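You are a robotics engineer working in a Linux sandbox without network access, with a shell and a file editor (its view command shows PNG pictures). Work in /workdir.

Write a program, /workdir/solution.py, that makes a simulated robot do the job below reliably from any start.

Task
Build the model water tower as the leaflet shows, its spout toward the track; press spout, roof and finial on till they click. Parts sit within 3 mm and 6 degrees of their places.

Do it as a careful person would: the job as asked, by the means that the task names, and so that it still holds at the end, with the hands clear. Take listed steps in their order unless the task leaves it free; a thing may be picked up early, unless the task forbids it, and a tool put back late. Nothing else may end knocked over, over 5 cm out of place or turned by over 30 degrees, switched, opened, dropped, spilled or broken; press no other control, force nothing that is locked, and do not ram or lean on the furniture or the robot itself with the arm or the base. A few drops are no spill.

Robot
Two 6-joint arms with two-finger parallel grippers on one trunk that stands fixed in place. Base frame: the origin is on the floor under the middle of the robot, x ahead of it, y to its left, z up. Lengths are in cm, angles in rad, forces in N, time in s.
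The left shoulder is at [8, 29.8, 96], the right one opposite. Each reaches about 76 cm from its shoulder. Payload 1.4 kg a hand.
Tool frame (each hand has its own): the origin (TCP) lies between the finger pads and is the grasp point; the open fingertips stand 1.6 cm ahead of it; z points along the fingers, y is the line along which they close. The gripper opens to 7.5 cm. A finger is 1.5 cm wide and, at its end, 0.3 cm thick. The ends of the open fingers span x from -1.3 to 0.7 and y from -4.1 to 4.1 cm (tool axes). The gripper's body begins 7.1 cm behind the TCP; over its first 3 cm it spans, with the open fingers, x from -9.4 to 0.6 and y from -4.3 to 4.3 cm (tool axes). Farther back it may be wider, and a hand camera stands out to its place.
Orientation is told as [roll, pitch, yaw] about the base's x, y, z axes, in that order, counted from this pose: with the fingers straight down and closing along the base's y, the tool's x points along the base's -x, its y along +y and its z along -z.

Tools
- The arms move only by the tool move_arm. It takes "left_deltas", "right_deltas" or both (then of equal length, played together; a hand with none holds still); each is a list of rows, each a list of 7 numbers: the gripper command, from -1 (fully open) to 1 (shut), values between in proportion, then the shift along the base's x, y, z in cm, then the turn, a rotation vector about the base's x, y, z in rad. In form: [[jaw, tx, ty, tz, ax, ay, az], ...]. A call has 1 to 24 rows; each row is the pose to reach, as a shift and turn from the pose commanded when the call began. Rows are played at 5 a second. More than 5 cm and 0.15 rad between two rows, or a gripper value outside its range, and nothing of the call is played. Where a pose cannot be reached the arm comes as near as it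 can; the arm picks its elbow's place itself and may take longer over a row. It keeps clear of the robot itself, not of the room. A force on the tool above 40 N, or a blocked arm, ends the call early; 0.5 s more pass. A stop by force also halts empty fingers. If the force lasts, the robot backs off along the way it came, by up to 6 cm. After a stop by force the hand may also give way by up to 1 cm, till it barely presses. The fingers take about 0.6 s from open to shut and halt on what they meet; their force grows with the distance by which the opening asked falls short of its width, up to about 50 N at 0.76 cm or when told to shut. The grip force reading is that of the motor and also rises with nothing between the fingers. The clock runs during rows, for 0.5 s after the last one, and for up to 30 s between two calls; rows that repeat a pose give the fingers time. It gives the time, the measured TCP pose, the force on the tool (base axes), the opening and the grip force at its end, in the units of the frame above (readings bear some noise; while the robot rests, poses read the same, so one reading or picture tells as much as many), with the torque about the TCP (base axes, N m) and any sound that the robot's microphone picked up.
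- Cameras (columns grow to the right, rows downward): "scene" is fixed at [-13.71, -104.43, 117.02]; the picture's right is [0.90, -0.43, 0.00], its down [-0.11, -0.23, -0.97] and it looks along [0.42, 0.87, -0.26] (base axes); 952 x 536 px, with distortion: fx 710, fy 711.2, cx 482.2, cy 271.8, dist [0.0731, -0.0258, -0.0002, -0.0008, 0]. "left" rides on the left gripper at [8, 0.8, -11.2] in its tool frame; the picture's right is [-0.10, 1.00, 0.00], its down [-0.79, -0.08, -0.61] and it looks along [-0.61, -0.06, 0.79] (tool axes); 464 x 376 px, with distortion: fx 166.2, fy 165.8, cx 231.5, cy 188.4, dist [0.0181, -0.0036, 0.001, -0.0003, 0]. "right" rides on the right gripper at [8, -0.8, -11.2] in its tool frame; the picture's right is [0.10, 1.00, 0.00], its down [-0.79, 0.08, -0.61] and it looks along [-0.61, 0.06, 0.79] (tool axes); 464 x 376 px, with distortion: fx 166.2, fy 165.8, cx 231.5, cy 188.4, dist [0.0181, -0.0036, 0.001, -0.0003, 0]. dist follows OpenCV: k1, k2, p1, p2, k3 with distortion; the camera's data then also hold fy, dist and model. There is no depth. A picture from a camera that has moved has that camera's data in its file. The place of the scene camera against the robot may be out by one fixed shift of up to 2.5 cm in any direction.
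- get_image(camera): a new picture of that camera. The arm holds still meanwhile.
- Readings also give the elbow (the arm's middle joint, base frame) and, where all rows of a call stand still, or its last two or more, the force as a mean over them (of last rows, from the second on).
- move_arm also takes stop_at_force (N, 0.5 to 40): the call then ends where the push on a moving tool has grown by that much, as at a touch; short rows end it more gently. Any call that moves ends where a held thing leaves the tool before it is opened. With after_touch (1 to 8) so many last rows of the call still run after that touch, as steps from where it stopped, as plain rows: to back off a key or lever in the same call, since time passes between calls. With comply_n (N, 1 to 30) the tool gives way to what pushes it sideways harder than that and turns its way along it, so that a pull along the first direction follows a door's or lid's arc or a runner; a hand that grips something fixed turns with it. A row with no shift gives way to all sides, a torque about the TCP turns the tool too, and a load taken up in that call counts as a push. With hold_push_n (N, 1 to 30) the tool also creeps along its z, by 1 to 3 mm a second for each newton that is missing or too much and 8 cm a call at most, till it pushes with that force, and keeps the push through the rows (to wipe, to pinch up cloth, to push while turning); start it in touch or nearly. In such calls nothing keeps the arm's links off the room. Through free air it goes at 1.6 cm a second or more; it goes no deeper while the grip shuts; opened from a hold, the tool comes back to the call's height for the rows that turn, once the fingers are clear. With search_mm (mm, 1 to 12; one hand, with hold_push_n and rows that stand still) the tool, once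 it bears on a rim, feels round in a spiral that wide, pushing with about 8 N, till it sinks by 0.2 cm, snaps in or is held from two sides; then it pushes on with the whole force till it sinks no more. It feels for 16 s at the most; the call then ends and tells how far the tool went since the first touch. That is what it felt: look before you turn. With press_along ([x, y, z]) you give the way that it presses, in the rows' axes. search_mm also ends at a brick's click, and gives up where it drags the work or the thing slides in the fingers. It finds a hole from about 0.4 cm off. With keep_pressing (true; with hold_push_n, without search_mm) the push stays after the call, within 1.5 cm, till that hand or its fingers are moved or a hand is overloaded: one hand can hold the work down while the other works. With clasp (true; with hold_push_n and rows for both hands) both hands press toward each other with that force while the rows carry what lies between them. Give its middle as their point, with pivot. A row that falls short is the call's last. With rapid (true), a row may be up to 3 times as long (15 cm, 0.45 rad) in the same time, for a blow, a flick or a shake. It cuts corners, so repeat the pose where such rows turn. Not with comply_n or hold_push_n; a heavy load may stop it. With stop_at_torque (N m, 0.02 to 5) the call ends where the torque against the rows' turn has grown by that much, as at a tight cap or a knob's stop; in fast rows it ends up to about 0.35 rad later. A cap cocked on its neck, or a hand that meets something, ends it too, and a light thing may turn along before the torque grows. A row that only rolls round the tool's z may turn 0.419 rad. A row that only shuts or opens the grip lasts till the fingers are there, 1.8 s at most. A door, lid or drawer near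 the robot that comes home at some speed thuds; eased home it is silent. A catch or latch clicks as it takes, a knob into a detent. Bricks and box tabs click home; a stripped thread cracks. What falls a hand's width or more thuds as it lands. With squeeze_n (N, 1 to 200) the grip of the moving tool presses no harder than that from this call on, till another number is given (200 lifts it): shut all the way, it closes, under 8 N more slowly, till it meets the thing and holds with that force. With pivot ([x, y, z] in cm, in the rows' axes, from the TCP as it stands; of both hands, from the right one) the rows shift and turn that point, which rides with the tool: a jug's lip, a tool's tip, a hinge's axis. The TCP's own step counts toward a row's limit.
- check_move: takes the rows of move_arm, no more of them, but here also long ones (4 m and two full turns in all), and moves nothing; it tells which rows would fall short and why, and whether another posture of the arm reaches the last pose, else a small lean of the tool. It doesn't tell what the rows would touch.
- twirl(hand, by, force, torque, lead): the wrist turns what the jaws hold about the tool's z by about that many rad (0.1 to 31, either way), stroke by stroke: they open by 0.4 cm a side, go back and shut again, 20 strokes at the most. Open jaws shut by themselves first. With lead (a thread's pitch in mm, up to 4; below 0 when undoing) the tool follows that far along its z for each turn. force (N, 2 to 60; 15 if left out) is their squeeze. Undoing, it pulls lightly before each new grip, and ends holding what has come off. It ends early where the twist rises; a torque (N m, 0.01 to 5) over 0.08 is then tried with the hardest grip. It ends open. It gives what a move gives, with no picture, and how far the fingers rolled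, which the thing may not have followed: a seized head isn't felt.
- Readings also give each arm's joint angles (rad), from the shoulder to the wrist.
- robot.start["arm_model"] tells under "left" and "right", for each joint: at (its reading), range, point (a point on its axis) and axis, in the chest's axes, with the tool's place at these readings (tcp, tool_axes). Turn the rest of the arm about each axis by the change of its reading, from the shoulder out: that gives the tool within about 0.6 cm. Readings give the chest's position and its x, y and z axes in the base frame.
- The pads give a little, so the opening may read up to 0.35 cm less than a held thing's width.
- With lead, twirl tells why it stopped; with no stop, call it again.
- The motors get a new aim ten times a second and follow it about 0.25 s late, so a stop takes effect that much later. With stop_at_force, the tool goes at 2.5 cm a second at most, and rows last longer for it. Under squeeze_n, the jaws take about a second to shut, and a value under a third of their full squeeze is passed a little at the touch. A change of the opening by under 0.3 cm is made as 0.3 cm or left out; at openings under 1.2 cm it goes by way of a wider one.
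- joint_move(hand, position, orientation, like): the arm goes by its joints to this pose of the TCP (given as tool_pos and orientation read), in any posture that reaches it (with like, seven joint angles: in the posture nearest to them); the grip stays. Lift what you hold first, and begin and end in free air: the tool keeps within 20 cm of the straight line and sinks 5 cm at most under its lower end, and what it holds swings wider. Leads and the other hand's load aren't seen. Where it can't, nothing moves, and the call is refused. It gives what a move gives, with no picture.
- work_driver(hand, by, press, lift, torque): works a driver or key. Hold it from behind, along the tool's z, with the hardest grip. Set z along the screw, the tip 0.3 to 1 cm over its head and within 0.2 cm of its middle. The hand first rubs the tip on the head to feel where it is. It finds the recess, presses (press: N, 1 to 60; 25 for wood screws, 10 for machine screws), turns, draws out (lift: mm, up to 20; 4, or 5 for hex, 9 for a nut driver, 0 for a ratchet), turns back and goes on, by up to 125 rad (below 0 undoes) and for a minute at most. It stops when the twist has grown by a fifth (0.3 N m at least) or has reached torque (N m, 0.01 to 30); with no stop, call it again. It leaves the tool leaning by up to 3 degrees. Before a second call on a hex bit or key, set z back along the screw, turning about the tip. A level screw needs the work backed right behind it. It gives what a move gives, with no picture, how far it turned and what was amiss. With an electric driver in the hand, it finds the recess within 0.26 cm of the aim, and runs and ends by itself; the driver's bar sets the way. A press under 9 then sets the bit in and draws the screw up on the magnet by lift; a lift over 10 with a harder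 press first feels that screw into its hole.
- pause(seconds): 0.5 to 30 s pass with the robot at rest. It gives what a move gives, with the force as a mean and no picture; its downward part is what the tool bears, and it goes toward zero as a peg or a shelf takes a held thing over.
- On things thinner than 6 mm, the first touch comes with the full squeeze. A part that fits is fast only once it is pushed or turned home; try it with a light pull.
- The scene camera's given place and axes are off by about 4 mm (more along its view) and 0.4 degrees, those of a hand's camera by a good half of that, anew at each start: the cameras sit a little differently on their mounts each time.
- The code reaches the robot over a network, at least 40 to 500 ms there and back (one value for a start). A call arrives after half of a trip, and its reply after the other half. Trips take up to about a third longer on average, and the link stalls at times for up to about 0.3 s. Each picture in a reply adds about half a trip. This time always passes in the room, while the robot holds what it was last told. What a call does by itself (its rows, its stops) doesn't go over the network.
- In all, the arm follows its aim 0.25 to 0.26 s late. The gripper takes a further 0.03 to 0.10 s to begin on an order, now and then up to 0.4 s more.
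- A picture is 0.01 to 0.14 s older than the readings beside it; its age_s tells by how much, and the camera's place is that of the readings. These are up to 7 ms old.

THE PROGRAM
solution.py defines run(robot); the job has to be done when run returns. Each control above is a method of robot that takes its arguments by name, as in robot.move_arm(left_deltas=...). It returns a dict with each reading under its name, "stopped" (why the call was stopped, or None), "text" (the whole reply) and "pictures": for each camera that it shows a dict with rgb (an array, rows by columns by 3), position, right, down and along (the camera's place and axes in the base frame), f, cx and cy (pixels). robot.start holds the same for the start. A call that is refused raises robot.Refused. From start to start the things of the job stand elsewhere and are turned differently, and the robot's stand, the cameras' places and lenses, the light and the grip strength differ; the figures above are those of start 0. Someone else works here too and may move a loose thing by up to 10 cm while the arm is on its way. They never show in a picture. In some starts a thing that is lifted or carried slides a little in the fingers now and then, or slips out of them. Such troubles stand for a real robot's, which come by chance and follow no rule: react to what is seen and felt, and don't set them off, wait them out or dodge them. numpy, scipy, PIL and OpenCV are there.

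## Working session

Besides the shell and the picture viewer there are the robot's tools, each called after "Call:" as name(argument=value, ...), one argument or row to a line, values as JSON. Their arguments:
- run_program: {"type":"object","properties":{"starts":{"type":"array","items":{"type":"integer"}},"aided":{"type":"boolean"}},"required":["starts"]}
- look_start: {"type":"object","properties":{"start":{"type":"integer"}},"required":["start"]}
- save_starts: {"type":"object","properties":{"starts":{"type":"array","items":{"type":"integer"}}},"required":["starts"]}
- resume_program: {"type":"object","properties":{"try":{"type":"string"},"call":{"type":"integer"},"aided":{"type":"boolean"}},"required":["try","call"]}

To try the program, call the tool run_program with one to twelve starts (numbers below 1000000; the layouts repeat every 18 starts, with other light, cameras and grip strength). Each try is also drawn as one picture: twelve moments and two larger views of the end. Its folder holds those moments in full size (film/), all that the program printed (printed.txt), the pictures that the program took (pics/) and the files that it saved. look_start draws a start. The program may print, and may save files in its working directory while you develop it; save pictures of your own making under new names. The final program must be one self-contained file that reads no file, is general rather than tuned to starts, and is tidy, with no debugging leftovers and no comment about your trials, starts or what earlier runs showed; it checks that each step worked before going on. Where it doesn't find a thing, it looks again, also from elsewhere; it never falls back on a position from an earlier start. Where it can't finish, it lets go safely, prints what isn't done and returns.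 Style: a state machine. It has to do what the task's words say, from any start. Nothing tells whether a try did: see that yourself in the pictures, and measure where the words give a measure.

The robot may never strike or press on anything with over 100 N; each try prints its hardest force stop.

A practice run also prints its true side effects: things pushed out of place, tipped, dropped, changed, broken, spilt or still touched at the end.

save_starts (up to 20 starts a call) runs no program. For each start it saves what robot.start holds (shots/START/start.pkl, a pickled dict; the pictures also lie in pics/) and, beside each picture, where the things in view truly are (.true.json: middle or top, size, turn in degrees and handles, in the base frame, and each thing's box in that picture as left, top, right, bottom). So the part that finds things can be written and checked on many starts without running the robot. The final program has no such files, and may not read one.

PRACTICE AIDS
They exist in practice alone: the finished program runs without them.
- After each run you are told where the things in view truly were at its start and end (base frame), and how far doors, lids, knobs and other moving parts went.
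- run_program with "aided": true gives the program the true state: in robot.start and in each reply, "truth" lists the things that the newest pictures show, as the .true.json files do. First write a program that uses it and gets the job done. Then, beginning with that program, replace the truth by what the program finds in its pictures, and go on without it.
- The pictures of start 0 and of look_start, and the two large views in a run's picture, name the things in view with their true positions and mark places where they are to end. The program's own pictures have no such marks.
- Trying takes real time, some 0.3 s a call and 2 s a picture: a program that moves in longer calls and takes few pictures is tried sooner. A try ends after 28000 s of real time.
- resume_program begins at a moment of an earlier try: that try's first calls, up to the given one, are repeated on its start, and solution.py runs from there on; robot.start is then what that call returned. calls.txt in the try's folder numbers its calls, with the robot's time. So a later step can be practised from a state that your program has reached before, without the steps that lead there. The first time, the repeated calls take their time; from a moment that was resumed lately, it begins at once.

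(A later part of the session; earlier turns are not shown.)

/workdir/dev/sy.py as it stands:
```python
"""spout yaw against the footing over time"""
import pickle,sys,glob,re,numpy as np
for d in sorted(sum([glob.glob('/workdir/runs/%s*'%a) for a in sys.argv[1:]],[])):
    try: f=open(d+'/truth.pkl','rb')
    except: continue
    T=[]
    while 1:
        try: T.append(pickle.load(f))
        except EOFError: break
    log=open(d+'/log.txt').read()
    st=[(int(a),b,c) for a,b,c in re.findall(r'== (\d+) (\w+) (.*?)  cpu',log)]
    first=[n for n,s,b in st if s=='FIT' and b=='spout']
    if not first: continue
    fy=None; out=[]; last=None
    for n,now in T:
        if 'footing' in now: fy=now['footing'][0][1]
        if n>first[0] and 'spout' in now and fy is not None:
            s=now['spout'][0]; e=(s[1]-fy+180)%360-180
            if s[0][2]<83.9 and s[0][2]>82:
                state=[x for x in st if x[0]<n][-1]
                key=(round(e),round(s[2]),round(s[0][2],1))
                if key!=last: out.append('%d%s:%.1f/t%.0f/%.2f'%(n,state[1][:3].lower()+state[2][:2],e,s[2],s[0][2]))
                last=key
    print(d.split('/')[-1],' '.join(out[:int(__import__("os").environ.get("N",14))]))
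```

```bash
cd /workdir && N=30 python dev/sy.py 035 039 040 | sed -e 's/[0-9]*fitsp:[^ ]* \([0-9]*fitsp\)/\1/g; s/[0-9]*fitsp:[^ ]* \([0-9]*fitsp\)/\1/g' | cut -c1-520; cat src/h_find.py | sed -n 1,140p
```

```text
035_start108 294fitsp:0.0/t1/83.10 309fitsp:0.0/t1/82.60 312relsp:0.0/t1/82.70 315relsp:0.0/t1/82.60 319relsp:-8.0/t0/82.80 320relsp:-7.0/t0/82.80 336presp:-6.0/t0/82.80 337presp:-6.0/t1/82.70 338presp:-6.0/t0/82.60 384fitta:-6.0/t0/82.70 387fitta:-6.0/t0/82.60 436fitro:-6.0/t0/82.70 437fitro:-6.0/t1/82.70 439fitro:-6.0/t0/82.60 453relro:-6.0/t0/82.70 457relro:-6.0/t0/82.60 518prefi:-6.0/t0/82.70 519relfi:-6.0/t1/82.70 522relfi:-6.0/t0/82.70 525relfi:-6.0/t0/82.60
035_start109 278fitsp:2.0/t1/83.70 290fitsp:2.0/t2/83.40 305fitsp:2.0/t2/82.80 308fitsp:2.0/t2/82.70 314relsp:2.0/t2/82.80 318relsp:3.0/t6/82.60 319relsp:5.0/t5/82.70 331presp:5.0/t5/82.60 333presp:5.0/t0/82.60 411fitta:5.0/t0/82.70 412relta:5.0/t0/82.60 415relta:5.0/t0/82.70 416relta:5.0/t0/82.60 574fitla:5.0/t0/82.70 576fitla:5.0/t0/82.60
035_start116 335fitsp:0.0/t1/83.40 347fitsp:0.0/t2/83.30 359fitsp:0.0/t2/82.70 362relsp:0.0/t2/82.80 365relsp:0.0/t2/82.90 366relsp:-3.0/t5/82.70 380presp:-1.0/t5/82.70 381presp:-1.0/t4/82.60 382presp:-1.0/t0/82.60 527prero:-1.0/t0/82.70 528relro:-1.0/t1/82.70 531relro:-1.0/t0/82.70 532relro:-1.0/t0/82.60
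035_start118 322fitsp:-1.0/t1/83.30 334fitsp:-1.0/t1/82.90 341relsp:1.0/t3/82.70 360presp:1.0/t1/82.90 362presp:1.0/t0/82.60 456prero:1.0/t0/82.70 457relro:1.0/t1/82.70 461relro:1.0/t0/82.60 502fitfi:1.0/t1/82.60 504fitfi:1.0/t0/82.60 508fitfi:1.0/t1/82.70 510fitfi:1.0/t0/82.60 515fitfi:1.0/t1/82.70 516fitfi:1.0/t0/82.60 520fitfi:1.0/t1/82.70 522fitfi:1.0/t0/82.60 535fitfi:1.0/t0/82.70 537fitfi:1.0/t1/82.70 538fitfi:1.0/t0/82.60 542fitfi:1.0/t0/82.70 543fitfi:1.0/t1/82.70 544fitfi:1.0/t0/82.60 549fitfi:1.0/t1/82.70
035_start121 370fitsp:0.0/t1/83.30 379fitsp:0.0/t1/82.80 389relsp:1.0/t0/82.80 404presp:1.0/t1/82.70 406presp:1.0/t0/82.60
039_start110 314fitsp:0.0/t1/83.40 326fitsp:0.0/t1/82.90 329fitsp:0.0/t1/82.80 336relsp:0.0/t0/82.80 337relsp:4.0/t5/82.70 354presp:-2.0/t1/82.90 355presp:0.0/t6/82.60 363presp:-1.0/t5/82.70 366presp:-1.0/t0/82.80 383presp:-1.0/t1/82.90 384presp:0.0/t1/82.80 385presp:0.0/t0/82.60 579regfi:0.0/t0/82.70 582prefi:0.0/t0/82.60 589prefi:0.0/t0/82.70 590relfi:0.0/t0/82.60
039_start111 316fitsp:1.0/t1/83.40 328fitsp:1.0/t1/83.30 340fitsp:1.0/t2/83.70 352fitsp:1.0/t2/83.00 355fitsp:1.0/t2/82.90 364relsp:1.0/t2/82.80 365relsp:1.0/t0/82.80 381presp:1.0/t0/82.90 382presp:1.0/t1/82.80 383presp:1.0/t0/82.60 425fitta:1.0/t0/82.70 429relta:1.0/t0/82.60 472prero:1.0/t0/82.70 473prero:0.0/t0/82.60 474relro:1.0/t1/82.70 477relro:1.0/t0/82.70 478relro:1.0/t0/82.60
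039_start112 332fitsp:1.0/t2/83.30 344fitsp:1.0/t2/82.80 351relsp:-4.0/t6/82.70 362presp:-3.0/t5/82.70 363presp:-2.0/t5/82.60 364presp:-2.0/t0/82.60 408fitta:-3.0/t0/82.60 409fitta:-3.0/t0/82.70 410fitta:-3.0/t0/82.60 459prero:-3.0/t0/82.70 461prero:-3.0/t0/82.60
039_start123 365fitsp:-2.0/t2/83.20 377fitsp:-2.0/t2/82.80 384relsp:-2.0/t0/82.80 397presp:-2.0/t1/82.90 398presp:-2.0/t2/82.80 399presp:-2.0/t0/82.60 439fitta:-1.0/t0/82.60 526relro:-1.0/t1/82.70 529relro:-1.0/t2/82.80 532relro:-1.0/t2/82.70 535relro:-1.0/t3/82.80 536relro:-1.0/t0/82.60 575fitfi:-1.0/t0/82.70 576fitfi:-1.0/t1/82.70 577fitfi:-1.0/t0/82.60 610relfi:0.0/t3/82.80 613relfi:0.0/t2/82.70 616relfi:0.0/t3/82.70 619relfi:0.0/t5/82.80 620relfi:0.0/t0/82.60
039_start124 356fitsp:-2.0/t2/83.10 368fitsp:-2.0/t2/82.70 375relsp:-1.0/t6/82.70 389presp:1.0/t0/82.80 390presp:0.0/t0/82.60 433fitta:0.0/t1/82.70 440relta:0.0/t0/82.70 444relta:1.0/t0/82.60
040_start113 311fitsp:1.0/t2/83.20 320fitsp:1.0/t2/82.80 327relsp:4.0/t6/82.70 328relsp:7.0/t5/82.70 345presp:5.0/t4/82.70 346presp:5.0/t0/82.60 462relro:4.0/t1/82.70 466relro:4.0/t0/82.60 577relfi:4.0/t1/82.70 583relfi:4.0/t0/82.70 587relfi:4.0/t0/82.60
040_start114 318fitsp:0.0/t0/83.70 330fitsp:1.0/t0/83.10 336fitsp:1.0/t0/82.80 339relsp:0.0/t0/82.90 342relsp:0.0/t0/83.00 343relsp:-2.0/t6/82.70 361presp:-1.0/t4/82.60 362presp:-2.0/t0/82.60 410fitta:-2.0/t1/82.60 411relta:-2.0/t0/82.60 454fitro:-3.0/t0/82.60 464relro:-3.0/t0/82.70 465relro:-3.0/t0/82.60 602fitla:-3.0/t0/82.70 606fitla:-3.0/t0/82.60
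040_start115 400fitsp:1.0/t1/83.00 412fitsp:1.0/t1/82.60 422relsp:1.0/t4/82.50 423relsp:-3.0/t0/82.80 439presp:-1.0/t3/82.80 440presp:0.0/t7/82.70 441presp:0.0/t20/82.70 442presp:-5.0/t6/83.30 457presp:-2.0/t12/83.20 458presp:2.0/t6/83.30 479presp:0.0/t5/83.30 480presp:-5.0/t6/83.30 488presp:-4.0/t5/83.20 489presp:-4.0/t0/83.20 546fitta:-5.0/t0/83.20 550relta:-4.0/t0/83.20 553relta:-5.0/t0/83.20 601prero:-4.0/t0/83.20 818fitfi:-4.0/t0/83.30 830fitfi:-4.0/t1/83.30 831fitfi:-4.0/t0/83.20 856fitfi:-4.0/t0/83.30 857fit
from g_grasp import *
from scipy.spatial.transform import Rotation

# ----------------------------------------------------------------------------
# Finding things: colours propose poses, edges confirm them
# ----------------------------------------------------------------------------
TONES = np.array([[1 / 3, 1, -0.5], [1 / 3, 0, 1], [1 / 3, -1, -0.5]], np.float32)


def tones(rgb):
    """Lightness, warmth and greenness, on scales that light and exposure only shift."""
    return np.log(np.asarray(rgb, np.float32) + 8) @ TONES


def misfit(seen, expected, shade, cast=0.035):
    """From 0 to 1: how unlike the tones seen are those expected, allowing that much for shade and colour cast."""
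    off, cast = seen - expected, cast + 0.1 * np.abs(expected[..., 1])
    d = (off[..., 0] / shade) ** 2 + (off[..., 1] / cast) ** 2 + (2 * off[..., 2] / cast) ** 2
    return d / (d + 4)


def local_median(image, window):
    """The median of an image of tones, about zero, over so many pixels each way."""
    coded = np.clip(image[::2, ::2] * [80, 160, 320] + 128.5, 0, 255).astype(np.uint8)
    median = (cv2.medianBlur(coded, 2 * min(60, int(window / 4) + 1) + 1) - 128.0) / [80, 160, 320]
    return cv2.resize(median.astype(np.float32), image.shape[1::-1])


class Tints:
    """A view's tones, and for each pixel how strange it is beside the known scene and beside its surroundings.
    size (cm) is that of the largest thing that is looked for."""

    def __init__(self, view, scene, hands, size):
        self.view = view
        uv = np.mgrid[0.5:view.size[0]:2, 0.5:view.size[1]:2].T
        rays, ground = view.rays(uv).reshape(-1, 3), view.on_level(uv, TABLE_Z)
        depth, colour, normal = cast_scene(scene, self.eye, rays)
        for shape, T, grow in hands:
            depth[np.isfinite(shape.cast(T, self.eye, rays, grow + 0.1)[0])] = 0
        self.depth, level = depth.reshape(uv.shape[:2]), tones(TABLE_GREY)
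        expected = tones(shaded(np.where(np.isnan(colour), TABLE_GREY, colour), normal)).reshape(ground.shape)
        seen, free = tones(view.smooth), self.depth > 0
        small = cv2.resize(seen, free.shape[::-1], interpolation=cv2.INTER_AREA)
        table = (small - expected)[free & (np.abs(ground[..., :2] - [43, 3]) < [23, 38]).all(-1)]
        table = table if len(table) > 300 else (small - expected)[free]
        white = np.median(table[table[:, 1] < np.percentile(table[:, 1], 60)], 0)
        off, window = small - expected - white, 1.2 * size * self.scale
        plain = free & (np.abs(off[..., 1]) < 0.15)
        light = (white + local_median(off * plain[..., None], window)).astype(np.float32)
        self.small = small - light
        self.strange = misfit(self.small, level + local_median((self.small - level) * free[..., None], window), 0.13)
        shade = np.where(np.abs(expected - level).max(-1) < 0.01, np.float32(0.13), np.float32(0.3))
        for step in ((0, 0), (0, 1), (0, -1), (1, 0), (-1, 0)):
            shifted_scene = np.roll(expected, step, (0, 1)), np.roll(shade, step, (0, 1))
            self.strange = np.minimum(self.strange, misfit(self.small, *shifted_scene))
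        self.layers = np.dstack([seen - cv2.resize(light, view.size), cv2.resize(self.strange, view.size)])
        du, dv = view.du / (view.smooth + 20), view.dv / (view.smooth + 20)
        grain = np.dstack([(du * du - dv * dv).sum(2), 2 * (du * dv).sum(2)])
        self.ridges = cv2.GaussianBlur(grain / ((du * du + dv * dv).sum(2, keepdims=True) + 0.004), (0, 0), 1.1)

    @property
    def eye(self):
        return self.view.T[:3, 3]

    @property
    def scale(self):
        """Pixels for a centimetre on the table."""
        return self.view.focal[0] / max(self.eye[2] - TABLE_Z, 12)

    def shows(self, points):
        """The points' pixels, and whether each is in sight."""
        uv = self.view.project(points)
        depth = lookup(self.depth, uv / 2 - 0.25, cv2.INTER_NEAREST)
        return uv, self.view.inside(uv, 0) & (depth > np.linalg.norm(points - self.eye, axis=-1) - 0.3)

    def blobs(self, colour, radius, points):
        """How much each point looks like the middle of a patch of that colour and radius."""
        gain = self.strange - np.minimum(misfit(self.small, tones(colour), 0.25),
                                         misfit(self.small, tones(np.multiply(colour, 0.5)), 0.3, 0.06))
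        gain = np.maximum(gain, -0.1) * (self.depth > 0)
        gain = cv2.GaussianBlur(gain.astype(np.float32), (0, 0), 0.25 * radius * self.scale)
        uv, shown = self.shows(points)
        return lookup(gain, uv / 2 - 0.25) * shown

    def agreement(self, part, poses):
        """For each pose: how much better the part explains the pixels that it covers, and how many those are."""
        points, normals, colours = part.speckles
        turns = poses[:, :3, :3].transpose(0, 2, 1)
        points, normals = points @ turns + poses[:, None, :3, 3], normals @ turns
        back = self.eye - points
        cover = (normals * back).sum(-1) * self.view.focal.prod() / (back * back).sum(-1) ** 1.5
        which, speckle = np.nonzero(cover > 0)
        uv, shown = self.shows(points[which, speckle])
        cover, layers = cover[which, speckle] * shown, lookup(self.layers, uv)
        facing = unit(normals[which, speckle])
        steep = np.minimum(1 - facing[:, 2], 1)
        gain = layers[:, 3] - misfit(layers[:, :3], tones(shaded(colours[speckle], facing)), 0.22 + 0.15 * steep,
                                     0.035 + 0.05 * steep)
        return np.array([np.bincount(which, weights, len(poses)) for weights in (gain * cover, cover)])

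    def alignment(self, edges, poses):
        """For each pose: how many of the edges run along ridges of the picture."""
        step = len(edges.local) // 70 + 1
        uv = self.view.project(edges.local[::step] @ poses[:, :3, :3].transpose(0, 2, 1) + poses[:, None, :3, 3])
        nu, nv = edges.normals[::step].T
        along = (lookup(self.ridges, uv) * np.column_stack([nu * nu - nv * nv, 2 * nu * nv])).sum(-1)
        return (along * self.view.inside(uv)) @ edges.weights[::step] * step


def agreement(tints, part, poses):
    return np.hstack([sum(tint.agreement(part, poses[i:i + 500]) for tint in tints) for i in range(0, len(poses), 500)])


def refine(tints, part, T, cov, rng, ground=None):
    """The pose near T, within the spread cov about the part's middle, whose colours and outline agree best."""
    root, centre = np.linalg.cholesky(cov + 1e-12 * np.eye(6)), part.shape.centre
    cover, outlines = agreement(tints, part, T[None])[1, 0], []
    for tint in tints:
        edges = Edges(tint.view, part.shape, T)
        edges.weights *= tint.shows(apply(T, edges.local))[1]
        outlines.append(edges)
    best = np.vstack([np.zeros(6), rng.normal(size=(249, 6)) * rng.uniform(0.4, 1.2, (249, 1))])
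    for _ in range(8):
        nudges = best @ root.T
        poses = np.tile(np.eye(4), (len(best), 1, 1))
        poses[:, :3, :3] = Rotation.from_rotvec(nudges[:, 3:]).as_matrix() @ T[:3, :3]
        poses[:, :3, 3] = apply(T, centre) + nudges[:, :3] - poses[:, :3, :3] @ centre
        score = agreement(tints, part, poses)[0] - 0.004 * cover * (best ** 2).sum(1)
        score += 12 * sum(tint.alignment(edges, poses) for tint, edges in zip(tints, outlines))
        if ground:
            score -= 0.4 * cover * np.maximum(ground.lift(part, poses) - 0.1, 0)
        order = np.argsort(-score)[:20]
        elite = best[order]
        scatter = np.linalg.cholesky(0.7 * np.cov(elite.T) + 1e-4 * np.eye(6))
        best = np.vstack([elite, np.repeat(elite[:10], 10, 0) + rng.normal(size=(100, 6)) @ scatter.T])
    return poses[order[0]]


class Finder(Mover):
    def tints(self, views, size, but=()):
```

```bash
cd /workdir && cat src/f_move.py; sed -n 140,330p src/h_find.py
```

```text
from e_world import *
import copy
import itertools
import re
from scipy.sparse.csgraph import dijkstra
from scipy.spatial.distance import cdist

# ----------------------------------------------------------------------------
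# Keeping clear, and getting from one pose to another
# ----------------------------------------------------------------------------
ROBOT_PLATE = Shape(9).box((-20, 18.5), 84, (74, 85.5), BLACK, 0).done()
JOINT_SWEEP = np.array([40, 35, 30, 22, 18, 10])
LINK_RADII = np.array([4.4] * 6 + [4.2] * 6 + [3.8, 3.6, 4.1, 3.5])
ARMS_APART = 1.8


def link_spheres(points, axes, T, wrist_in_tool):
    """The middles of spheres that cover the upper arm, the forearm and the wrist."""
    shoulder, elbow, pitch = points[1:4]
    crook = elbow + 4.5 * np.cross(unit(pitch - elbow), axes[1])
    wrist = apply(T, wrist_in_tool)
    motor = unit(points[4] - wrist)
    return np.vstack([np.linspace(shoulder, elbow, 6), np.linspace(crook, pitch, 6), wrist, (wrist + pitch) / 2,
                      wrist + 5.6 * motor, (wrist + pitch) / 2 + 4 * motor])


class Room:
    """What one arm has to keep clear of. With partner, that includes the other arm where it now stands.
    spikes are points on the slender parts, which could pass between the points of the gripper's body."""

    def __init__(self, world, arm, but=(), partner=True):
        other = world.other(arm)
        self.arm, self.wall, self.floor = arm, world.wall, TABLE_Z
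        self.things = [(ROBOT_PLATE, np.eye(4))] + [(b.shape, b.pose) for b in world.known(but)
                                                    if not b.holder or (partner and b.holder is other)]
        self.spheres = np.zeros((0, 3))
        self.spikes = np.vstack([self.spheres] + [apply(b.T, b.part.skin) for b in world.known(but)
                                                  if b.part in (BENT, LADDER, SPOUT, FINIAL) and not b.holder])
        if partner:
            self.add_arm(other, other.q, other.width)

    def add_arm(self, other, q, width):
        points, axes, T = other.chain(q)
        self.spheres = np.vstack([self.spheres, link_spheres(points, axes, T, other.kin.wrist_in_tool)])
        self.things.append((hand_shape(round(width, 1), True), T))

    def clearance(self, q, width, load=None):
        """The least distance of the arm at the joint readings q from anything; load is a part and its grip."""
        joints, axes, T = self.arm.chain(q)
        links = link_spheres(joints, axes, T, self.arm.kin.wrist_in_tool)
        local, radii = HAND_POINTS + np.outer(HAND_SIDES * width / 2, Y), HAND_RADII
        if load:
            local = np.vstack([local, apply(load[1], load[0].skin[::2])])
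            radii = np.pad(radii, (0, len(local) - len(radii)), constant_values=0.1)
        hand = apply(T, local)
        points, radii = np.vstack([hand, links[3:]]), np.r_[radii, LINK_RADII[3:]]
        least = min((points[:, 2] - radii).min() - self.floor, self.wall - (points[:, 1] + radii).max())
        low, high = points.min(0) - 7, points.max(0) + 7
        for shape, place in self.things:
            middle = apply(place, shape.centre)
            if (middle + shape.radius > low).all() and (middle - shape.radius < high).all():
                least = min(least, (shape.distance(place, points) - radii).min())
        spikes = apply(inv(T), self.spikes)
        spikes = spikes[(np.abs(spikes - [0, 0, -9]) < [13, 9, 6]).all(1)]
        if len(spikes):
            distances = hand_shape(round(width, 1), True).distance(np.eye(4), spikes)
            least = min(least, (distances - 0.8 * allowance(spikes)).min())
        least = min(least, (cdist(hand[::3], links[:10]) - LINK_RADII[:10]).min() + 1)
        if len(self.spheres):
            apart = cdist(points, self.spheres).reshape(len(points), -1, len(LINK_RADII)) - LINK_RADII
            least = min(least, (apart.min((1, 2)) - radii).min() - ARMS_APART)
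        return float(least)

    def path(self, start, goal, width, load, rng):
        """Joint readings from start to goal, between which straight runs of the joints keep clear; else None.
        The harder the way is to find, the less room it has to leave."""
        arm, ends, nodes = self.arm, np.array([start, goal]), [start, goal]
        tools = [arm.chain(q)[2] for q in ends]
        room = lru_cache(maxsize=None)(lambda q: self.clearance(np.array(q), width, load))
        least = np.array([min(0.6 * room(tuple(q)), room(tuple(q)) - 0.1) for q in ends])

        def free(q):
            away = np.linalg.norm((ends - q) * JOINT_SWEEP, axis=1)
            return room(tuple(q)) >= min(margin, (least + 0.055 * margin * away).min())

        def open_way(a, b):
            n = math.ceil(norm((b - a) * JOINT_SWEEP) / min(margin, 1.5)) + 1
            return all(free(q) for q in np.linspace(a, b, n + 1)[1:-1][rng.permutation(n - 1)])

        for effort, margin in ((0, 2.2), (20, 2.2), (60, 2.2), (60, 1.4), (150, 0.9)):
            vias = [shifted(backed(T, back), up * Z) for T in tools if not effort
                    for up, back in ((4, 0), (0, 4), (0, 9), (9, 0), (6, 6), (16, 0), (14, 8))]
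            for i in range(effort):
                midway = arm.chain(start + (goal - start) * rng.uniform(-0.1, 1.1, 6))[2]
                for T, far in ((midway, 1), (backed(tools[i % 2], 2), rng.uniform(0.1, 1))):
                    vias.append(nudged(T, far * rng.normal([-2, 0, 10, 0, 0, 0], [6, 6, 6, 0.3, 0.3, 0.4])))
            nodes += [q for q in (arm.joints(T, 0.02) for T in vias) if q is not None and free(q)]
            cost = (cdist(nodes * JOINT_SWEEP, nodes * JOINT_SWEEP) + 6) ** (1.0 if effort < 50 else 1.3)
            for _ in range(300):
                before, route = dijkstra(cost, indices=0, return_predecessors=True)[1], [1]
                if before[1] < 0:
                    break
                while route[0]:
                    route.insert(0, before[route[0]])
                blocked = next(((i, j) for i, j in zip(route, route[1:]) if not open_way(nodes[i], nodes[j])), None)
                if blocked is None:
                    return [nodes[i] for i in route]
                cost[blocked] = cost[blocked[::-1]] = 0


def backed(T, distance):
    return shifted(T, -distance * T[:3, 2])


def eased(at_share, fastest, n=1):
    """At least n poses along at_share(0..1), slow at both ends and with no step too long for a row."""
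    while True:
        s = np.arange(n + 1) / n
        poses = [at_share(share) for share in 0.3 * s + 0.7 * s * s * (3 - 2 * s)]
        steps = np.array([gap(a, b) for a, b in zip(poses, poses[1:])])
        over = (np.linalg.norm(steps.reshape(-1, 2, 3), axis=2) / [fastest, 0.135]).max()
        if over <= 1:
            return poses[1:]
        n = max(n + 1, int(n * over * 0.9))


class Mover(World):
    """The world with the moves that go through free air."""

    def __init__(self, robot):
        super().__init__(robot)
        self.wall = max(47.0, self.arms[0].tool[1, 3] + 8)

    def hear(self, arm, sound):
        """A sound was heard while the arm moved."""

    def send(self, arm, poses, **options):
        reply = arm.play(poses, **options)
        self.moved(arm)
        for sound in re.findall(r"\b(?:snap|pop)\b", reply["text"].partition("heard")[2]):
            self.hear(arm, sound)
        if arm.load and (arm.width < arm.load_width - 0.4 or arm.width < 0.04):
            body = arm.load
            self.let_go(body)
            body.T = body.T if body.base else None
            raise Missing(body)
        if reply["stopped"]:
            raise Trouble("the %s arm was stopped: %s" % (arm.name, reply["stopped"]))

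    def command(self, arm, T):
        """The pose that the motors should read for the tool to be truly at T."""
        q = arm.joints(T, -0.02)
        if q is None:
            raise Trouble("the %s arm cannot reach there" % arm.name)
        return arm.kin.forward(q)

    def straight(self, arm, T, fastest=1.0):
        start, goal = arm.sent, self.command(arm, T)
        self.send(arm, eased(lambda s: between(start, goal, s), fastest))

    def set_jaws(self, arm, opening, **options):
        arm.opening = min(opening, OPEN)
        self.send(arm, [arm.sent] * 3, **options)

    def load_of(self, arm):
        return (arm.load.part, arm.load.T) if arm.load else None

    def run_joints(self, arm, route, opening):
        """Runs the joints through the route, setting the opening on its last leg; tells whether the tool arrived."""
        for a, b in zip(route, route[1:]):
            if b is route[-1] and opening is not None:
                arm.opening = min(opening, OPEN)
            rows = 1 + int(np.abs(b - a).max() / 0.14)
            self.send(arm, eased(lambda s: arm.kin.forward(a + (b - a) * s), 3.0 if arm.load else 4.0, rows))
            if arm.lags:
                self.send(arm, [arm.sent] * 4)
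            if arm.lags:
                print("   FELL SHORT", arm.name, arm.q, gap(arm.read, arm.sent), arm.robot.last[-300:])  #DBG
                arm.sent = arm.read
                return False
        return True

    def travel(self, arm, T, opening=None, ask=True):
        """Takes the tool to T along a clear way; with ask, the other arm steps aside if it must."""
        goal, load, other = arm.joints(T, -0.02), self.load_of(arm), self.other(arm)
        if goal is None:
            raise Trouble("the %s arm cannot reach there" % arm.name)
        width, room = max(arm.width, opening or 0), Room(self, arm)
        if width > arm.width + 0.5 and room.clearance(arm.q, width) < 1.5 and room.clearance(goal, arm.width) > 1:
            self.travel(arm, T, None, ask)
            return self.set_jaws(arm, opening)
        alone = Room(self, arm, partner=False).clearance(goal, width, load)
        hemmed = ask and not other.load and room.clearance(goal, width, load) < min(1.0, alone - 0.01)
        route = None if hemmed else room.path(arm.q, goal, width, load, self.rng)
        if route is None or not self.run_joints(arm, route, opening):
            if not ask:
                raise Trouble("there is no clear way for the %s arm" % arm.name)
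            self.park(other, False)
            self.travel(arm, T, opening, False)

    def park(self, arm, ask=True):
        T = pose(HAND_DOWN, [29, 31 * arm.side, 100])
        if norm(gap(arm.tool, T)) > 2:
            self.travel(arm, T, None, ask)

    def hold_up(self, arm):
        """Takes the held body to a near place in free air, where the other hand can see between the fingers."""
        room, load, start = Room(self, arm, partner=False), self.load_of(arm), arm.tool
        x, y = start[0, 3], np.clip(start[1, 3], -16, 16)
        tools = [pose(rot(turn * Z) @ start[:3, :3], place) for turn in np.arange(-3, 4) / 2
                 for place in itertools.product((x, x - 9), (y, y - 11, y + 11), (83, 89, 95))]

        def cost(T):
            hidden = abs(T[:3, 1] @ unit(self.other(arm).foot[:3, 3] - T[:3, 3]))
            return norm(gap(start, T) * [1, 1, 1, 3, 3, 3]) + 40 * hidden / arm.load.shape.radius

        for T in sorted(tools, key=cost):
            if arm.slack(T) > 0.1 and room.clearance(arm.joints(T), arm.width, load) > 4:
                return self.travel(arm, T)

    def approach(self, arm, T, bodies, opening=None):
        """On a long way to T, halts short of it to see that the bodies have not been moved meanwhile."""
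        halt = shifted(backed(T, 5), 3 * Z)
        q, width = arm.joints(halt, 0.03), max(arm.width, opening or 0)
        far = norm(arm.tool[:3, 3] - T[:3, 3]) > 6
        if far and q is not None and Room(self, arm).clearance(q, width, self.load_of(arm)) > 1.5:
            self.travel(arm, halt, opening)
            self.expect([arm], bodies)

    def expect(self, arms, bodies):
        """Looks, and makes sure that the bodies are there; the footing stands for all that is built on it."""
        built = [body for body in bodies if body in self.stack(self.footing)]
        views = self.look(arms, [self.footing] * bool(built) + bodies)
        for body in [self.footing] * bool(built) + [body for body in bodies if body not in built]:
            if self.absent(views, body):
                raise Trouble("the %s has slid in the fingers" % body.name) if body.holder else Missing(body)
        return views

    # -- where to look from
    def promise(self, arm, camera, body, anchors, point):
        """The information that the arm's camera is likely to give, from the pose camera, on a nudge of the body
        about point: against the anchors, if there are any."""
        view, other = copy.copy(arm.lens), self.other(arm)
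        view.T = camera
        hands = [(hand_shape(round(other.width, 1), True), other.tool, 0.3),
                 (hand_shape(round(arm.width, 1) if arm.load else OPEN), camera @ inv(arm.mount), 0.12)]
        infos = [Edges(view, each.shape, each.pose, self.scene([each]), hands).promise(each.pose, point)
                 + 0.01 * np.eye(6) for each in [body] + anchors]
        return np.linalg.inv(np.linalg.inv(infos[0]) + np.linalg.inv(sum(infos[1:]))) if anchors else infos[0]

    def viewpoint(self, room, body, anchors, point, cameras, rises):
        """A tool pose, clear in the room, whose view from one of these rises above the level best adds to
        what the cameras (pairs of arm and pose) tell of the body near point."""
        arm, options, axis = room.arm, [], body.pose[:3, 2]
        known = np.linalg.inv(spread(0.3, 0.1)) + sum(self.promise(*each, body, anchors, point) for each in cameras)
        known[3:, 3:] += 1e4 * body.part.round * np.outer(axis, axis)
        weights = np.array([1, 1, 0.5, 2, 2, 2])
        for azimuth, rise in itertools.product(np.arange(16) * np.pi / 8, rises):
            ray, info = rot(Z * azimuth) @ rot(Y * rise) @ X, None
            turns = [rot(ray * roll) @ turn_onto([0, -0.42, 1], ray) for roll in np.arange(8) * np.pi / 4]
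            for reach in (16, 20, 25, 32):
                tools = np.array([pose(R, point - ray * reach) for R in turns]) @ inv(arm.mount)
                tools = tools[arm.slack(tools) > 0.1]
                if len(tools) and info is None:
                    info = self.promise(arm, pose(turns[0], point - ray * 20), body, anchors, point)
                for T in tools:
                    doubt = weights @ np.linalg.inv(known + info * (20 / reach) ** 3).diagonal()
                    options.append((math.log(doubt) + 0.003 * norm((arm.joints(T) - arm.q) * JOINT_SWEEP), T))
        options.sort(key=lambda option: option[0])
        return next((T for _, T in options if room.clearance(arm.joints(T), OPEN) > 2.0), None)

    def close_view(self, body, views, rises, focus=(), anchors=(), floor=TABLE_Z):
        """The view that adds most to these views of the body, by the nearest free hand, which keeps above floor."""
        cameras = [(view.arm, view.T) for view in views]
        for arm in sorted(self.arms, key=lambda arm: norm(body.centre - arm.foot[:3, 3])):
            room = Room(self, arm, partner=bool(self.other(arm).load))
            room.floor = floor
            T = None if arm.load else self.viewpoint(room, body, list(anchors), body.centre, cameras, rises)
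            if T is not None:
                self.travel(arm, T, OPEN)
                return self.look([arm], focus)[0]
        raise Trouble("no hand can get a close look at the %s" % body.name)

    def overview(self, shaken):
        """Views of the whole table from above; with shaken, from somewhat other places."""
        views = []
        for arm, (outer, inner) in zip(self.arms, ((32, 10), (-30, -8))):
            self.park(self.other(arm))
            for x, y, lean in ((35, outer, 0), (47, outer, 0.35), (47, inner, 0.35), (35, inner, 0)):
                yaw = 0.6 * math.atan2(y - arm.foot[1, 3], x - arm.foot[0, 3])
                T = pose(rot(Z * yaw) @ rot(-Y * lean) @ HAND_DOWN, [x, y, 90])
                T = nudged(T, shaken * self.rng.uniform([-5, -7, 0, -0.2, -0.1, -0.5], [1, 7, 3, 0.2, 0.1, 0.5]))
                room, load = Room(self, arm), self.load_of(arm)
                for place in (shifted(T, up * Z) for up in (0, 3, 6, 9, 12)):
                    q = arm.joints(place, 0.03)
                    if q is not None and room.clearance(q, OPEN, load) > 2.5:
                        self.travel(arm, place, None if load else OPEN)
                        views.append(self.photograph(arm))
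                        break
        return views
    def tints(self, views, size, but=()):
        found = []
        for view in views:
            with self.recalling(view):
                found.append(Tints(view, self.scene(but), self.hands(view.arm), size))
        return found

    def absent(self, views, body):
        """In deep shade the edges of a part are lost, but not its colour."""
        if not super().absent(views, body) or body.holder or not body.part.pinches:
            return super().absent(views, body)
        gain, cover = agreement(self.tints(views, 7, [body]), body.part, body.pose[None])[:, 0]
        print("      colour", body.name, gain / (cover + 1e-6))  #DBG
        return gain < 0.13 * cover

    def clearest(self, tints, point, count):
        """So many of the views that show the point's surroundings, the nearest first; with no count, all views."""
        around = point + 1.5 * np.vstack([np.eye(3), -np.eye(3)[:2]])
        merits = [(tint.shows(around)[1].mean() / norm(point - tint.eye) ** 2, tint) for tint in tints]
        return [tint for merit, tint in sorted(merits, key=lambda pair: -pair[0])[:count] if merit > 0 or not count]

    def suspects(self, part, tints, ground):
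        """For each place where the part's colour shows: the views of it, and likely poses there, the best first."""
        points, normals, colours = part.speckles
        main = (colours == part.shape.colours[0]).all(1)
        areas = np.linalg.norm(normals[main], axis=1)
        anchor, radius = areas @ points[main] / areas.sum(), math.sqrt(areas.sum() / 16)
        rests = [shifted(T, -apply(T, anchor) * [1, 1, 0]) for T, _ in part.rests]
        rises = {round(apply(T, anchor)[2] / 1.5) * 1.5 or 0.8 for T in rests}
        spots = np.array([ground.points + rise * Z for rise in rises])
        heat = sum(tint.blobs(part.shape.colours[0], radius, spots) for tint in tints).max(0)
        if part.pinches and self.leaflet.T is not None:
            across, behind, _ = apply(inv(self.leaflet.T), ground.points).transpose(2, 0, 1)
            heat[(behind > -1.5) & (np.abs(across) < 22)] = 0
        steps = (0.2 * radius + 0.15) * np.vstack([np.zeros(3), ring(1, 0, 6), ring(2, 0, 12)])
        found, hottest = [], abs(heat.max())
        while len(found) < 6 and heat.max() > 0.25 * hottest:
            peak = ground.points[np.unravel_index(heat.argmax(), heat.shape)]
            heat[np.linalg.norm((ground.points - peak)[..., :2], axis=-1) < 1.5 * radius + 1.5] = 0
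            seeing, seeds = self.clearest(tints, peak + Z, 3 if part.pinches else None), []
            for rest in rests if seeing else []:
                yaws = np.arange(0, 2 * np.pi / (len(part.twins) if abs(rest[2, 2]) > 0.99 else 1) - 0.01, np.pi / 10)
                if part.faces_robot:
                    yaws = np.linspace(-0.6, 0.6, 5) - np.pi / 2
                poses = np.array([at(*(peak + step)[:2], 0, yaw) @ rest for yaw in yaws for step in steps])
                poses[:, 2, 3] += ground.lift(part, poses)
                score = agreement(seeing, part, poses)[0].reshape(len(yaws), -1)
                top = score.max(1) * (1.3 if rest[2, 2] > 0.9 else 1)
                seeds += [(top[i], poses[i * len(steps) + score[i].argmax()])
                          for i in np.flatnonzero((top >= np.roll(top, 1)) & (top >= np.roll(top, -1)))]
            found.append((seeing, [T for _, T in sorted(seeds, key=lambda seed: -seed[0])]))
        return found

    def confirm(self, body, tints):
        """Fits the body to the views in turn. Gives the share of its edges found, and a weight of evidence."""
        fits = []
        for tint in tints:
            with self.recalling(tint.view):
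                cov = self.sighting(tint.view, body, body.centre)[1]
                vague = math.sqrt(np.trace(cov[:3, :3])) > 0.8
                hint = (refine([tint], body.part, body.pose, cov, self.rng), spread(0.5, 0.04)) if vague else None
                fits.append(self.measure(tint.view, body, hint))
        found = sum(fit.count * fit.match * (1 if fit.good else 0.6) for fit in fits)
        count = sum(fit.count for fit in fits)
        gain, cover = agreement(tints, body.part, body.pose[None])[:, 0]
        self.notes.append((round(found - 0.3 * count + 0.05 * gain), body.name, body.centre, body.T[:3, 2], " ".join("%.2f/%.0f%s" % (f.match, f.count, "" if f.good else "!") for f in fits)))  #DBG
        return found / (count + 5) * (gain > 0.03 * cover), found - 0.3 * count + 0.05 * gain

    def ground(self, body, area):
        """What the body may lie on within the area (two corners)."""
        under = self.landmarks + self.stack(self.footing)[1:] if body.part.pinches else []
        return Ground([(each.shape, each.T) for each in self.known(self.stack(body)) if each in under], *area)

    def beneath(self, body):
        return self.ground(body, (body.centre[:2] - body.shape.radius, body.centre[:2] + body.shape.radius))

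    def weigh(self, body, tints, trust, finds, toll=0.0, least=0.38):
        """Tries the body's pose against the views, and adds what comes of it to the finds if it is borne out.
        Then returns to the first of the finds, which is the state before the search. Gives the weight of evidence."""
        match, merit = self.confirm(body, tints) if tints else (0, 0)
        merit = trust * merit * (0.3 if any(norm(body.centre - decoy) < 2 for decoy in body.decoys) else 1) - toll
        if match > least and (body.holder or self.beneath(body).lift(body.part, body.T[None])[0] > -1.5):
            finds.append((merit, self.snapshot()))
        self.restore(finds[0][1])
        return merit

    def adopt(self, finds):
        merit, best = max(finds, key=lambda find: find[0])
        [print("      found" if merit else "      NOT found", *note) for note in sorted(self.notes, key=lambda n: -n[0])[:2 * (len(self.notes) > 0 and "rack" not in self.notes[0][1] and self.notes[0][1] not in ("footing", "leaflet"))]]  #DBG
        self.restore(best)
        return merit > 0

    def locate_held(self, body, views):
        """Looks for the held body, which may have slid along the pads and swung about them."""
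        arm, finds, tints = body.holder, [(0.0, self.snapshot())], self.tints(views, 7, [body])
        self.notes = []  #DBG
        slid = turned(arm.tool[:3, :3]) @ (9 * SLIPPED + spread(0.15, 0.02)) @ turned(arm.tool[:3, :3]).T
        self.weigh(body, tints, 1.1, finds)
        print("      believed", *self.notes[0])  #DBG
        for swing in (0, 0, -0.3, 0.3, -0.6, 0.6, -1, 1, -1.5, 1.5):
            T = refine(tints, body.part, arm.tool @ pose(rot(swing * Y)) @ body.T, slid, self.rng)
            toll = 2 + 8 * angle(T[:3, 2], body.pose[:3, 2])
            self.put(body, inv(arm.tool) @ T, spread([0.3, 0.15, 0.3], 0.06), arm)
            self.weigh(body, tints, 1, finds, toll)
        return self.adopt(finds)

    def slots(self, body):
        """The poses in the rack's free slots for such a body."""
        poses = [self.trestle_rack.T @ T for part, T in RACK_SLOTS if part is body.part]
        return [T for T in poses if all(norm((T - other.pose)[:3, 3]) > 2 for other in self.known([body]))]

    def locate(self, body, views, area, seats):
        """Looks for the body where it is believed to be, in the seats and in the area; tells whether it is found."""
        part, finds, tried = body.part, [(0.0, self.snapshot())], []
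        self.notes = []  #DBG
        tints, ground = self.tints(views, 7 if part.pinches else 22, self.stack(body)), self.ground(body, area)
        if body.T is not None:
            self.weigh(body, self.clearest(tints, body.centre, 4), 1.2, finds, least=0.31)
            print("      believed", *self.notes[:1])  #DBG
        for seat in seats:
            self.put(body, seat, spread(0.15, 0.03))
            self.weigh(body, self.clearest(tints, body.centre, 4), 1.2, finds)
        if part.pinches:
            rough, fine = spread([0.1 * part.shape.radius + 0.1] * 2 + [0.3], 0.1), spread([0.3, 0.3, 0.2], 0.08)
        else:
            rough = spread([0.01 * part.shape.radius ** 2] * 2 + [0.01], [0.001, 0.001, 0.12])
            fine = spread([3, 3, 0.02], [0.001, 0.001, 0.1])
        places = self.suspects(part, tints, ground)
        merits = np.zeros(len(places))
        for turn, (i, (seeing, poses)) in itertools.product(range(10 if part.pinches else 4), enumerate(places)):
            weak = turn >= (2 if part.pinches else 1) and merits[i] < 0.5 * max(merit for merit, _ in finds)
            if turn >= len(poses) or weak or (turn >= 4 and merits[i] <= 0):
                continue
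            T = refine(seeing, part, poses[turn], rough, self.rng, ground)
            if not any(part.alike(T, other) for other in tried):
                tried.append(T)
                self.put(body, T, fine)
                merits[i] = max(merits[i], self.weigh(body, seeing, 1.15 if T[2, 2] > 0.9 else 1, finds))
        return self.adopt(finds)

    def plug(self, body, base, T, cov):
        """Starts the body's estimate afresh, as plugged into base at the pose T."""
        self.put(body, T, spread(0, 0))
        self.rewrite(body.slot, self.body_rates(base, T[:3, 3]), 0)
        self.loosen(body, cov)
        body.base = base

    def rest(self, body):
        """Takes in that the body rests on level ground, where that agrees with what was seen of it."""
        part, T, middle = body.part, body.T, body.centre
        ups = np.array([T[:3, :3] @ twin[:3, :3] @ rest[2, :3] for rest, _ in part.rests for twin in part.twins])
        R = turn_onto(ups[ups[:, 2].argmax()], Z) @ T[:3, :3]
        flat = pose(R, middle - R @ part.shape.centre)
        lowest, levels = apply(flat, part.shape.vertices)[:, 2].min(), self.beneath(body).points[..., 2].ravel()
        flat[2, 3] += levels[np.abs(levels - lowest).argmin()] - lowest
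        noise = spread([50, 50, 0.04], [0.015, 0.015, 5])
        noise[3:, 3:] += part.round * np.outer(T[:3, 2], T[:3, 2])
        A, H, off = carry(T[:3, 3] - middle), self.body_rates(body, T[:3, 3]), gap(T, flat)
        noise = A @ noise @ A.T
        print("      rest", body.name, carry(middle - T[:3, 3]) @ off, off @ np.linalg.solve(H @ self.cov @ H.T + noise, off))  #DBG
        if off @ np.linalg.solve(H @ self.cov @ H.T + noise, off) < 12:
            self.tie(body, None, flat, noise)

    def siding(self, view, casing):
        """The casing has fine lines all over its sides but for a plain band at its foot.
        Gives the view's evidence that it is believed the right way up (above zero) or upside down."""
        evidence = 0.0
        with self.recalling(view):
            eye, length = view.T[:3, 3], casing.shape.high[2]
            along, across = np.mgrid[0.3:0.86:0.05, -0.7:0.71:0.07]
            for face in (casing.pose @ twin for twin in casing.part.twins):
                energies, areas = [], []
                for z in (along, length - along):
                    points = apply(face, np.dstack([np.ones_like(z), across, z]))
                    rays, reach = unit(points - eye).reshape(-1, 3), np.linalg.norm(points - eye, axis=-1).ravel()
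                    shown = view.inside(view.project(points)).ravel() & (rays @ face[:3, 0] < -0.45)
                    for shape, T, *_ in self.scene([casing]) + self.hands(view.arm):
                        shown &= shape.cast(T, eye, rays, 0.15)[0] > reach - 0.4
                    pixels = [view.project(points + step * face[:3, 2]) for step in (-0.13, 0, 0.13)]
                    below, on, above = (lookup(view.rgb, uv, cv2.INTER_CUBIC).sum(-1) for uv in pixels)
                    dark = ndimage.gaussian_filter1d((below + above) / (2 * on + 1) - 1, 1.5, axis=1).ravel()
                    energies.append(np.mean(np.minimum(dark[shown] ** 2, 0.02)) if shown.mean() > 0.6 else np.nan)
                    areas.append(cv2.contourArea(pixels[1][[0, 0, -1, -1], [0, -1, -1, 0]].astype(np.float32)))
                if np.isfinite(energies).all():
                    print("      siding", np.sqrt(energies), np.round(areas))  #DBG
                    evidence += (energies[1] - energies[0]) / sum(energies) * min(areas) / 100
        return evidence
```

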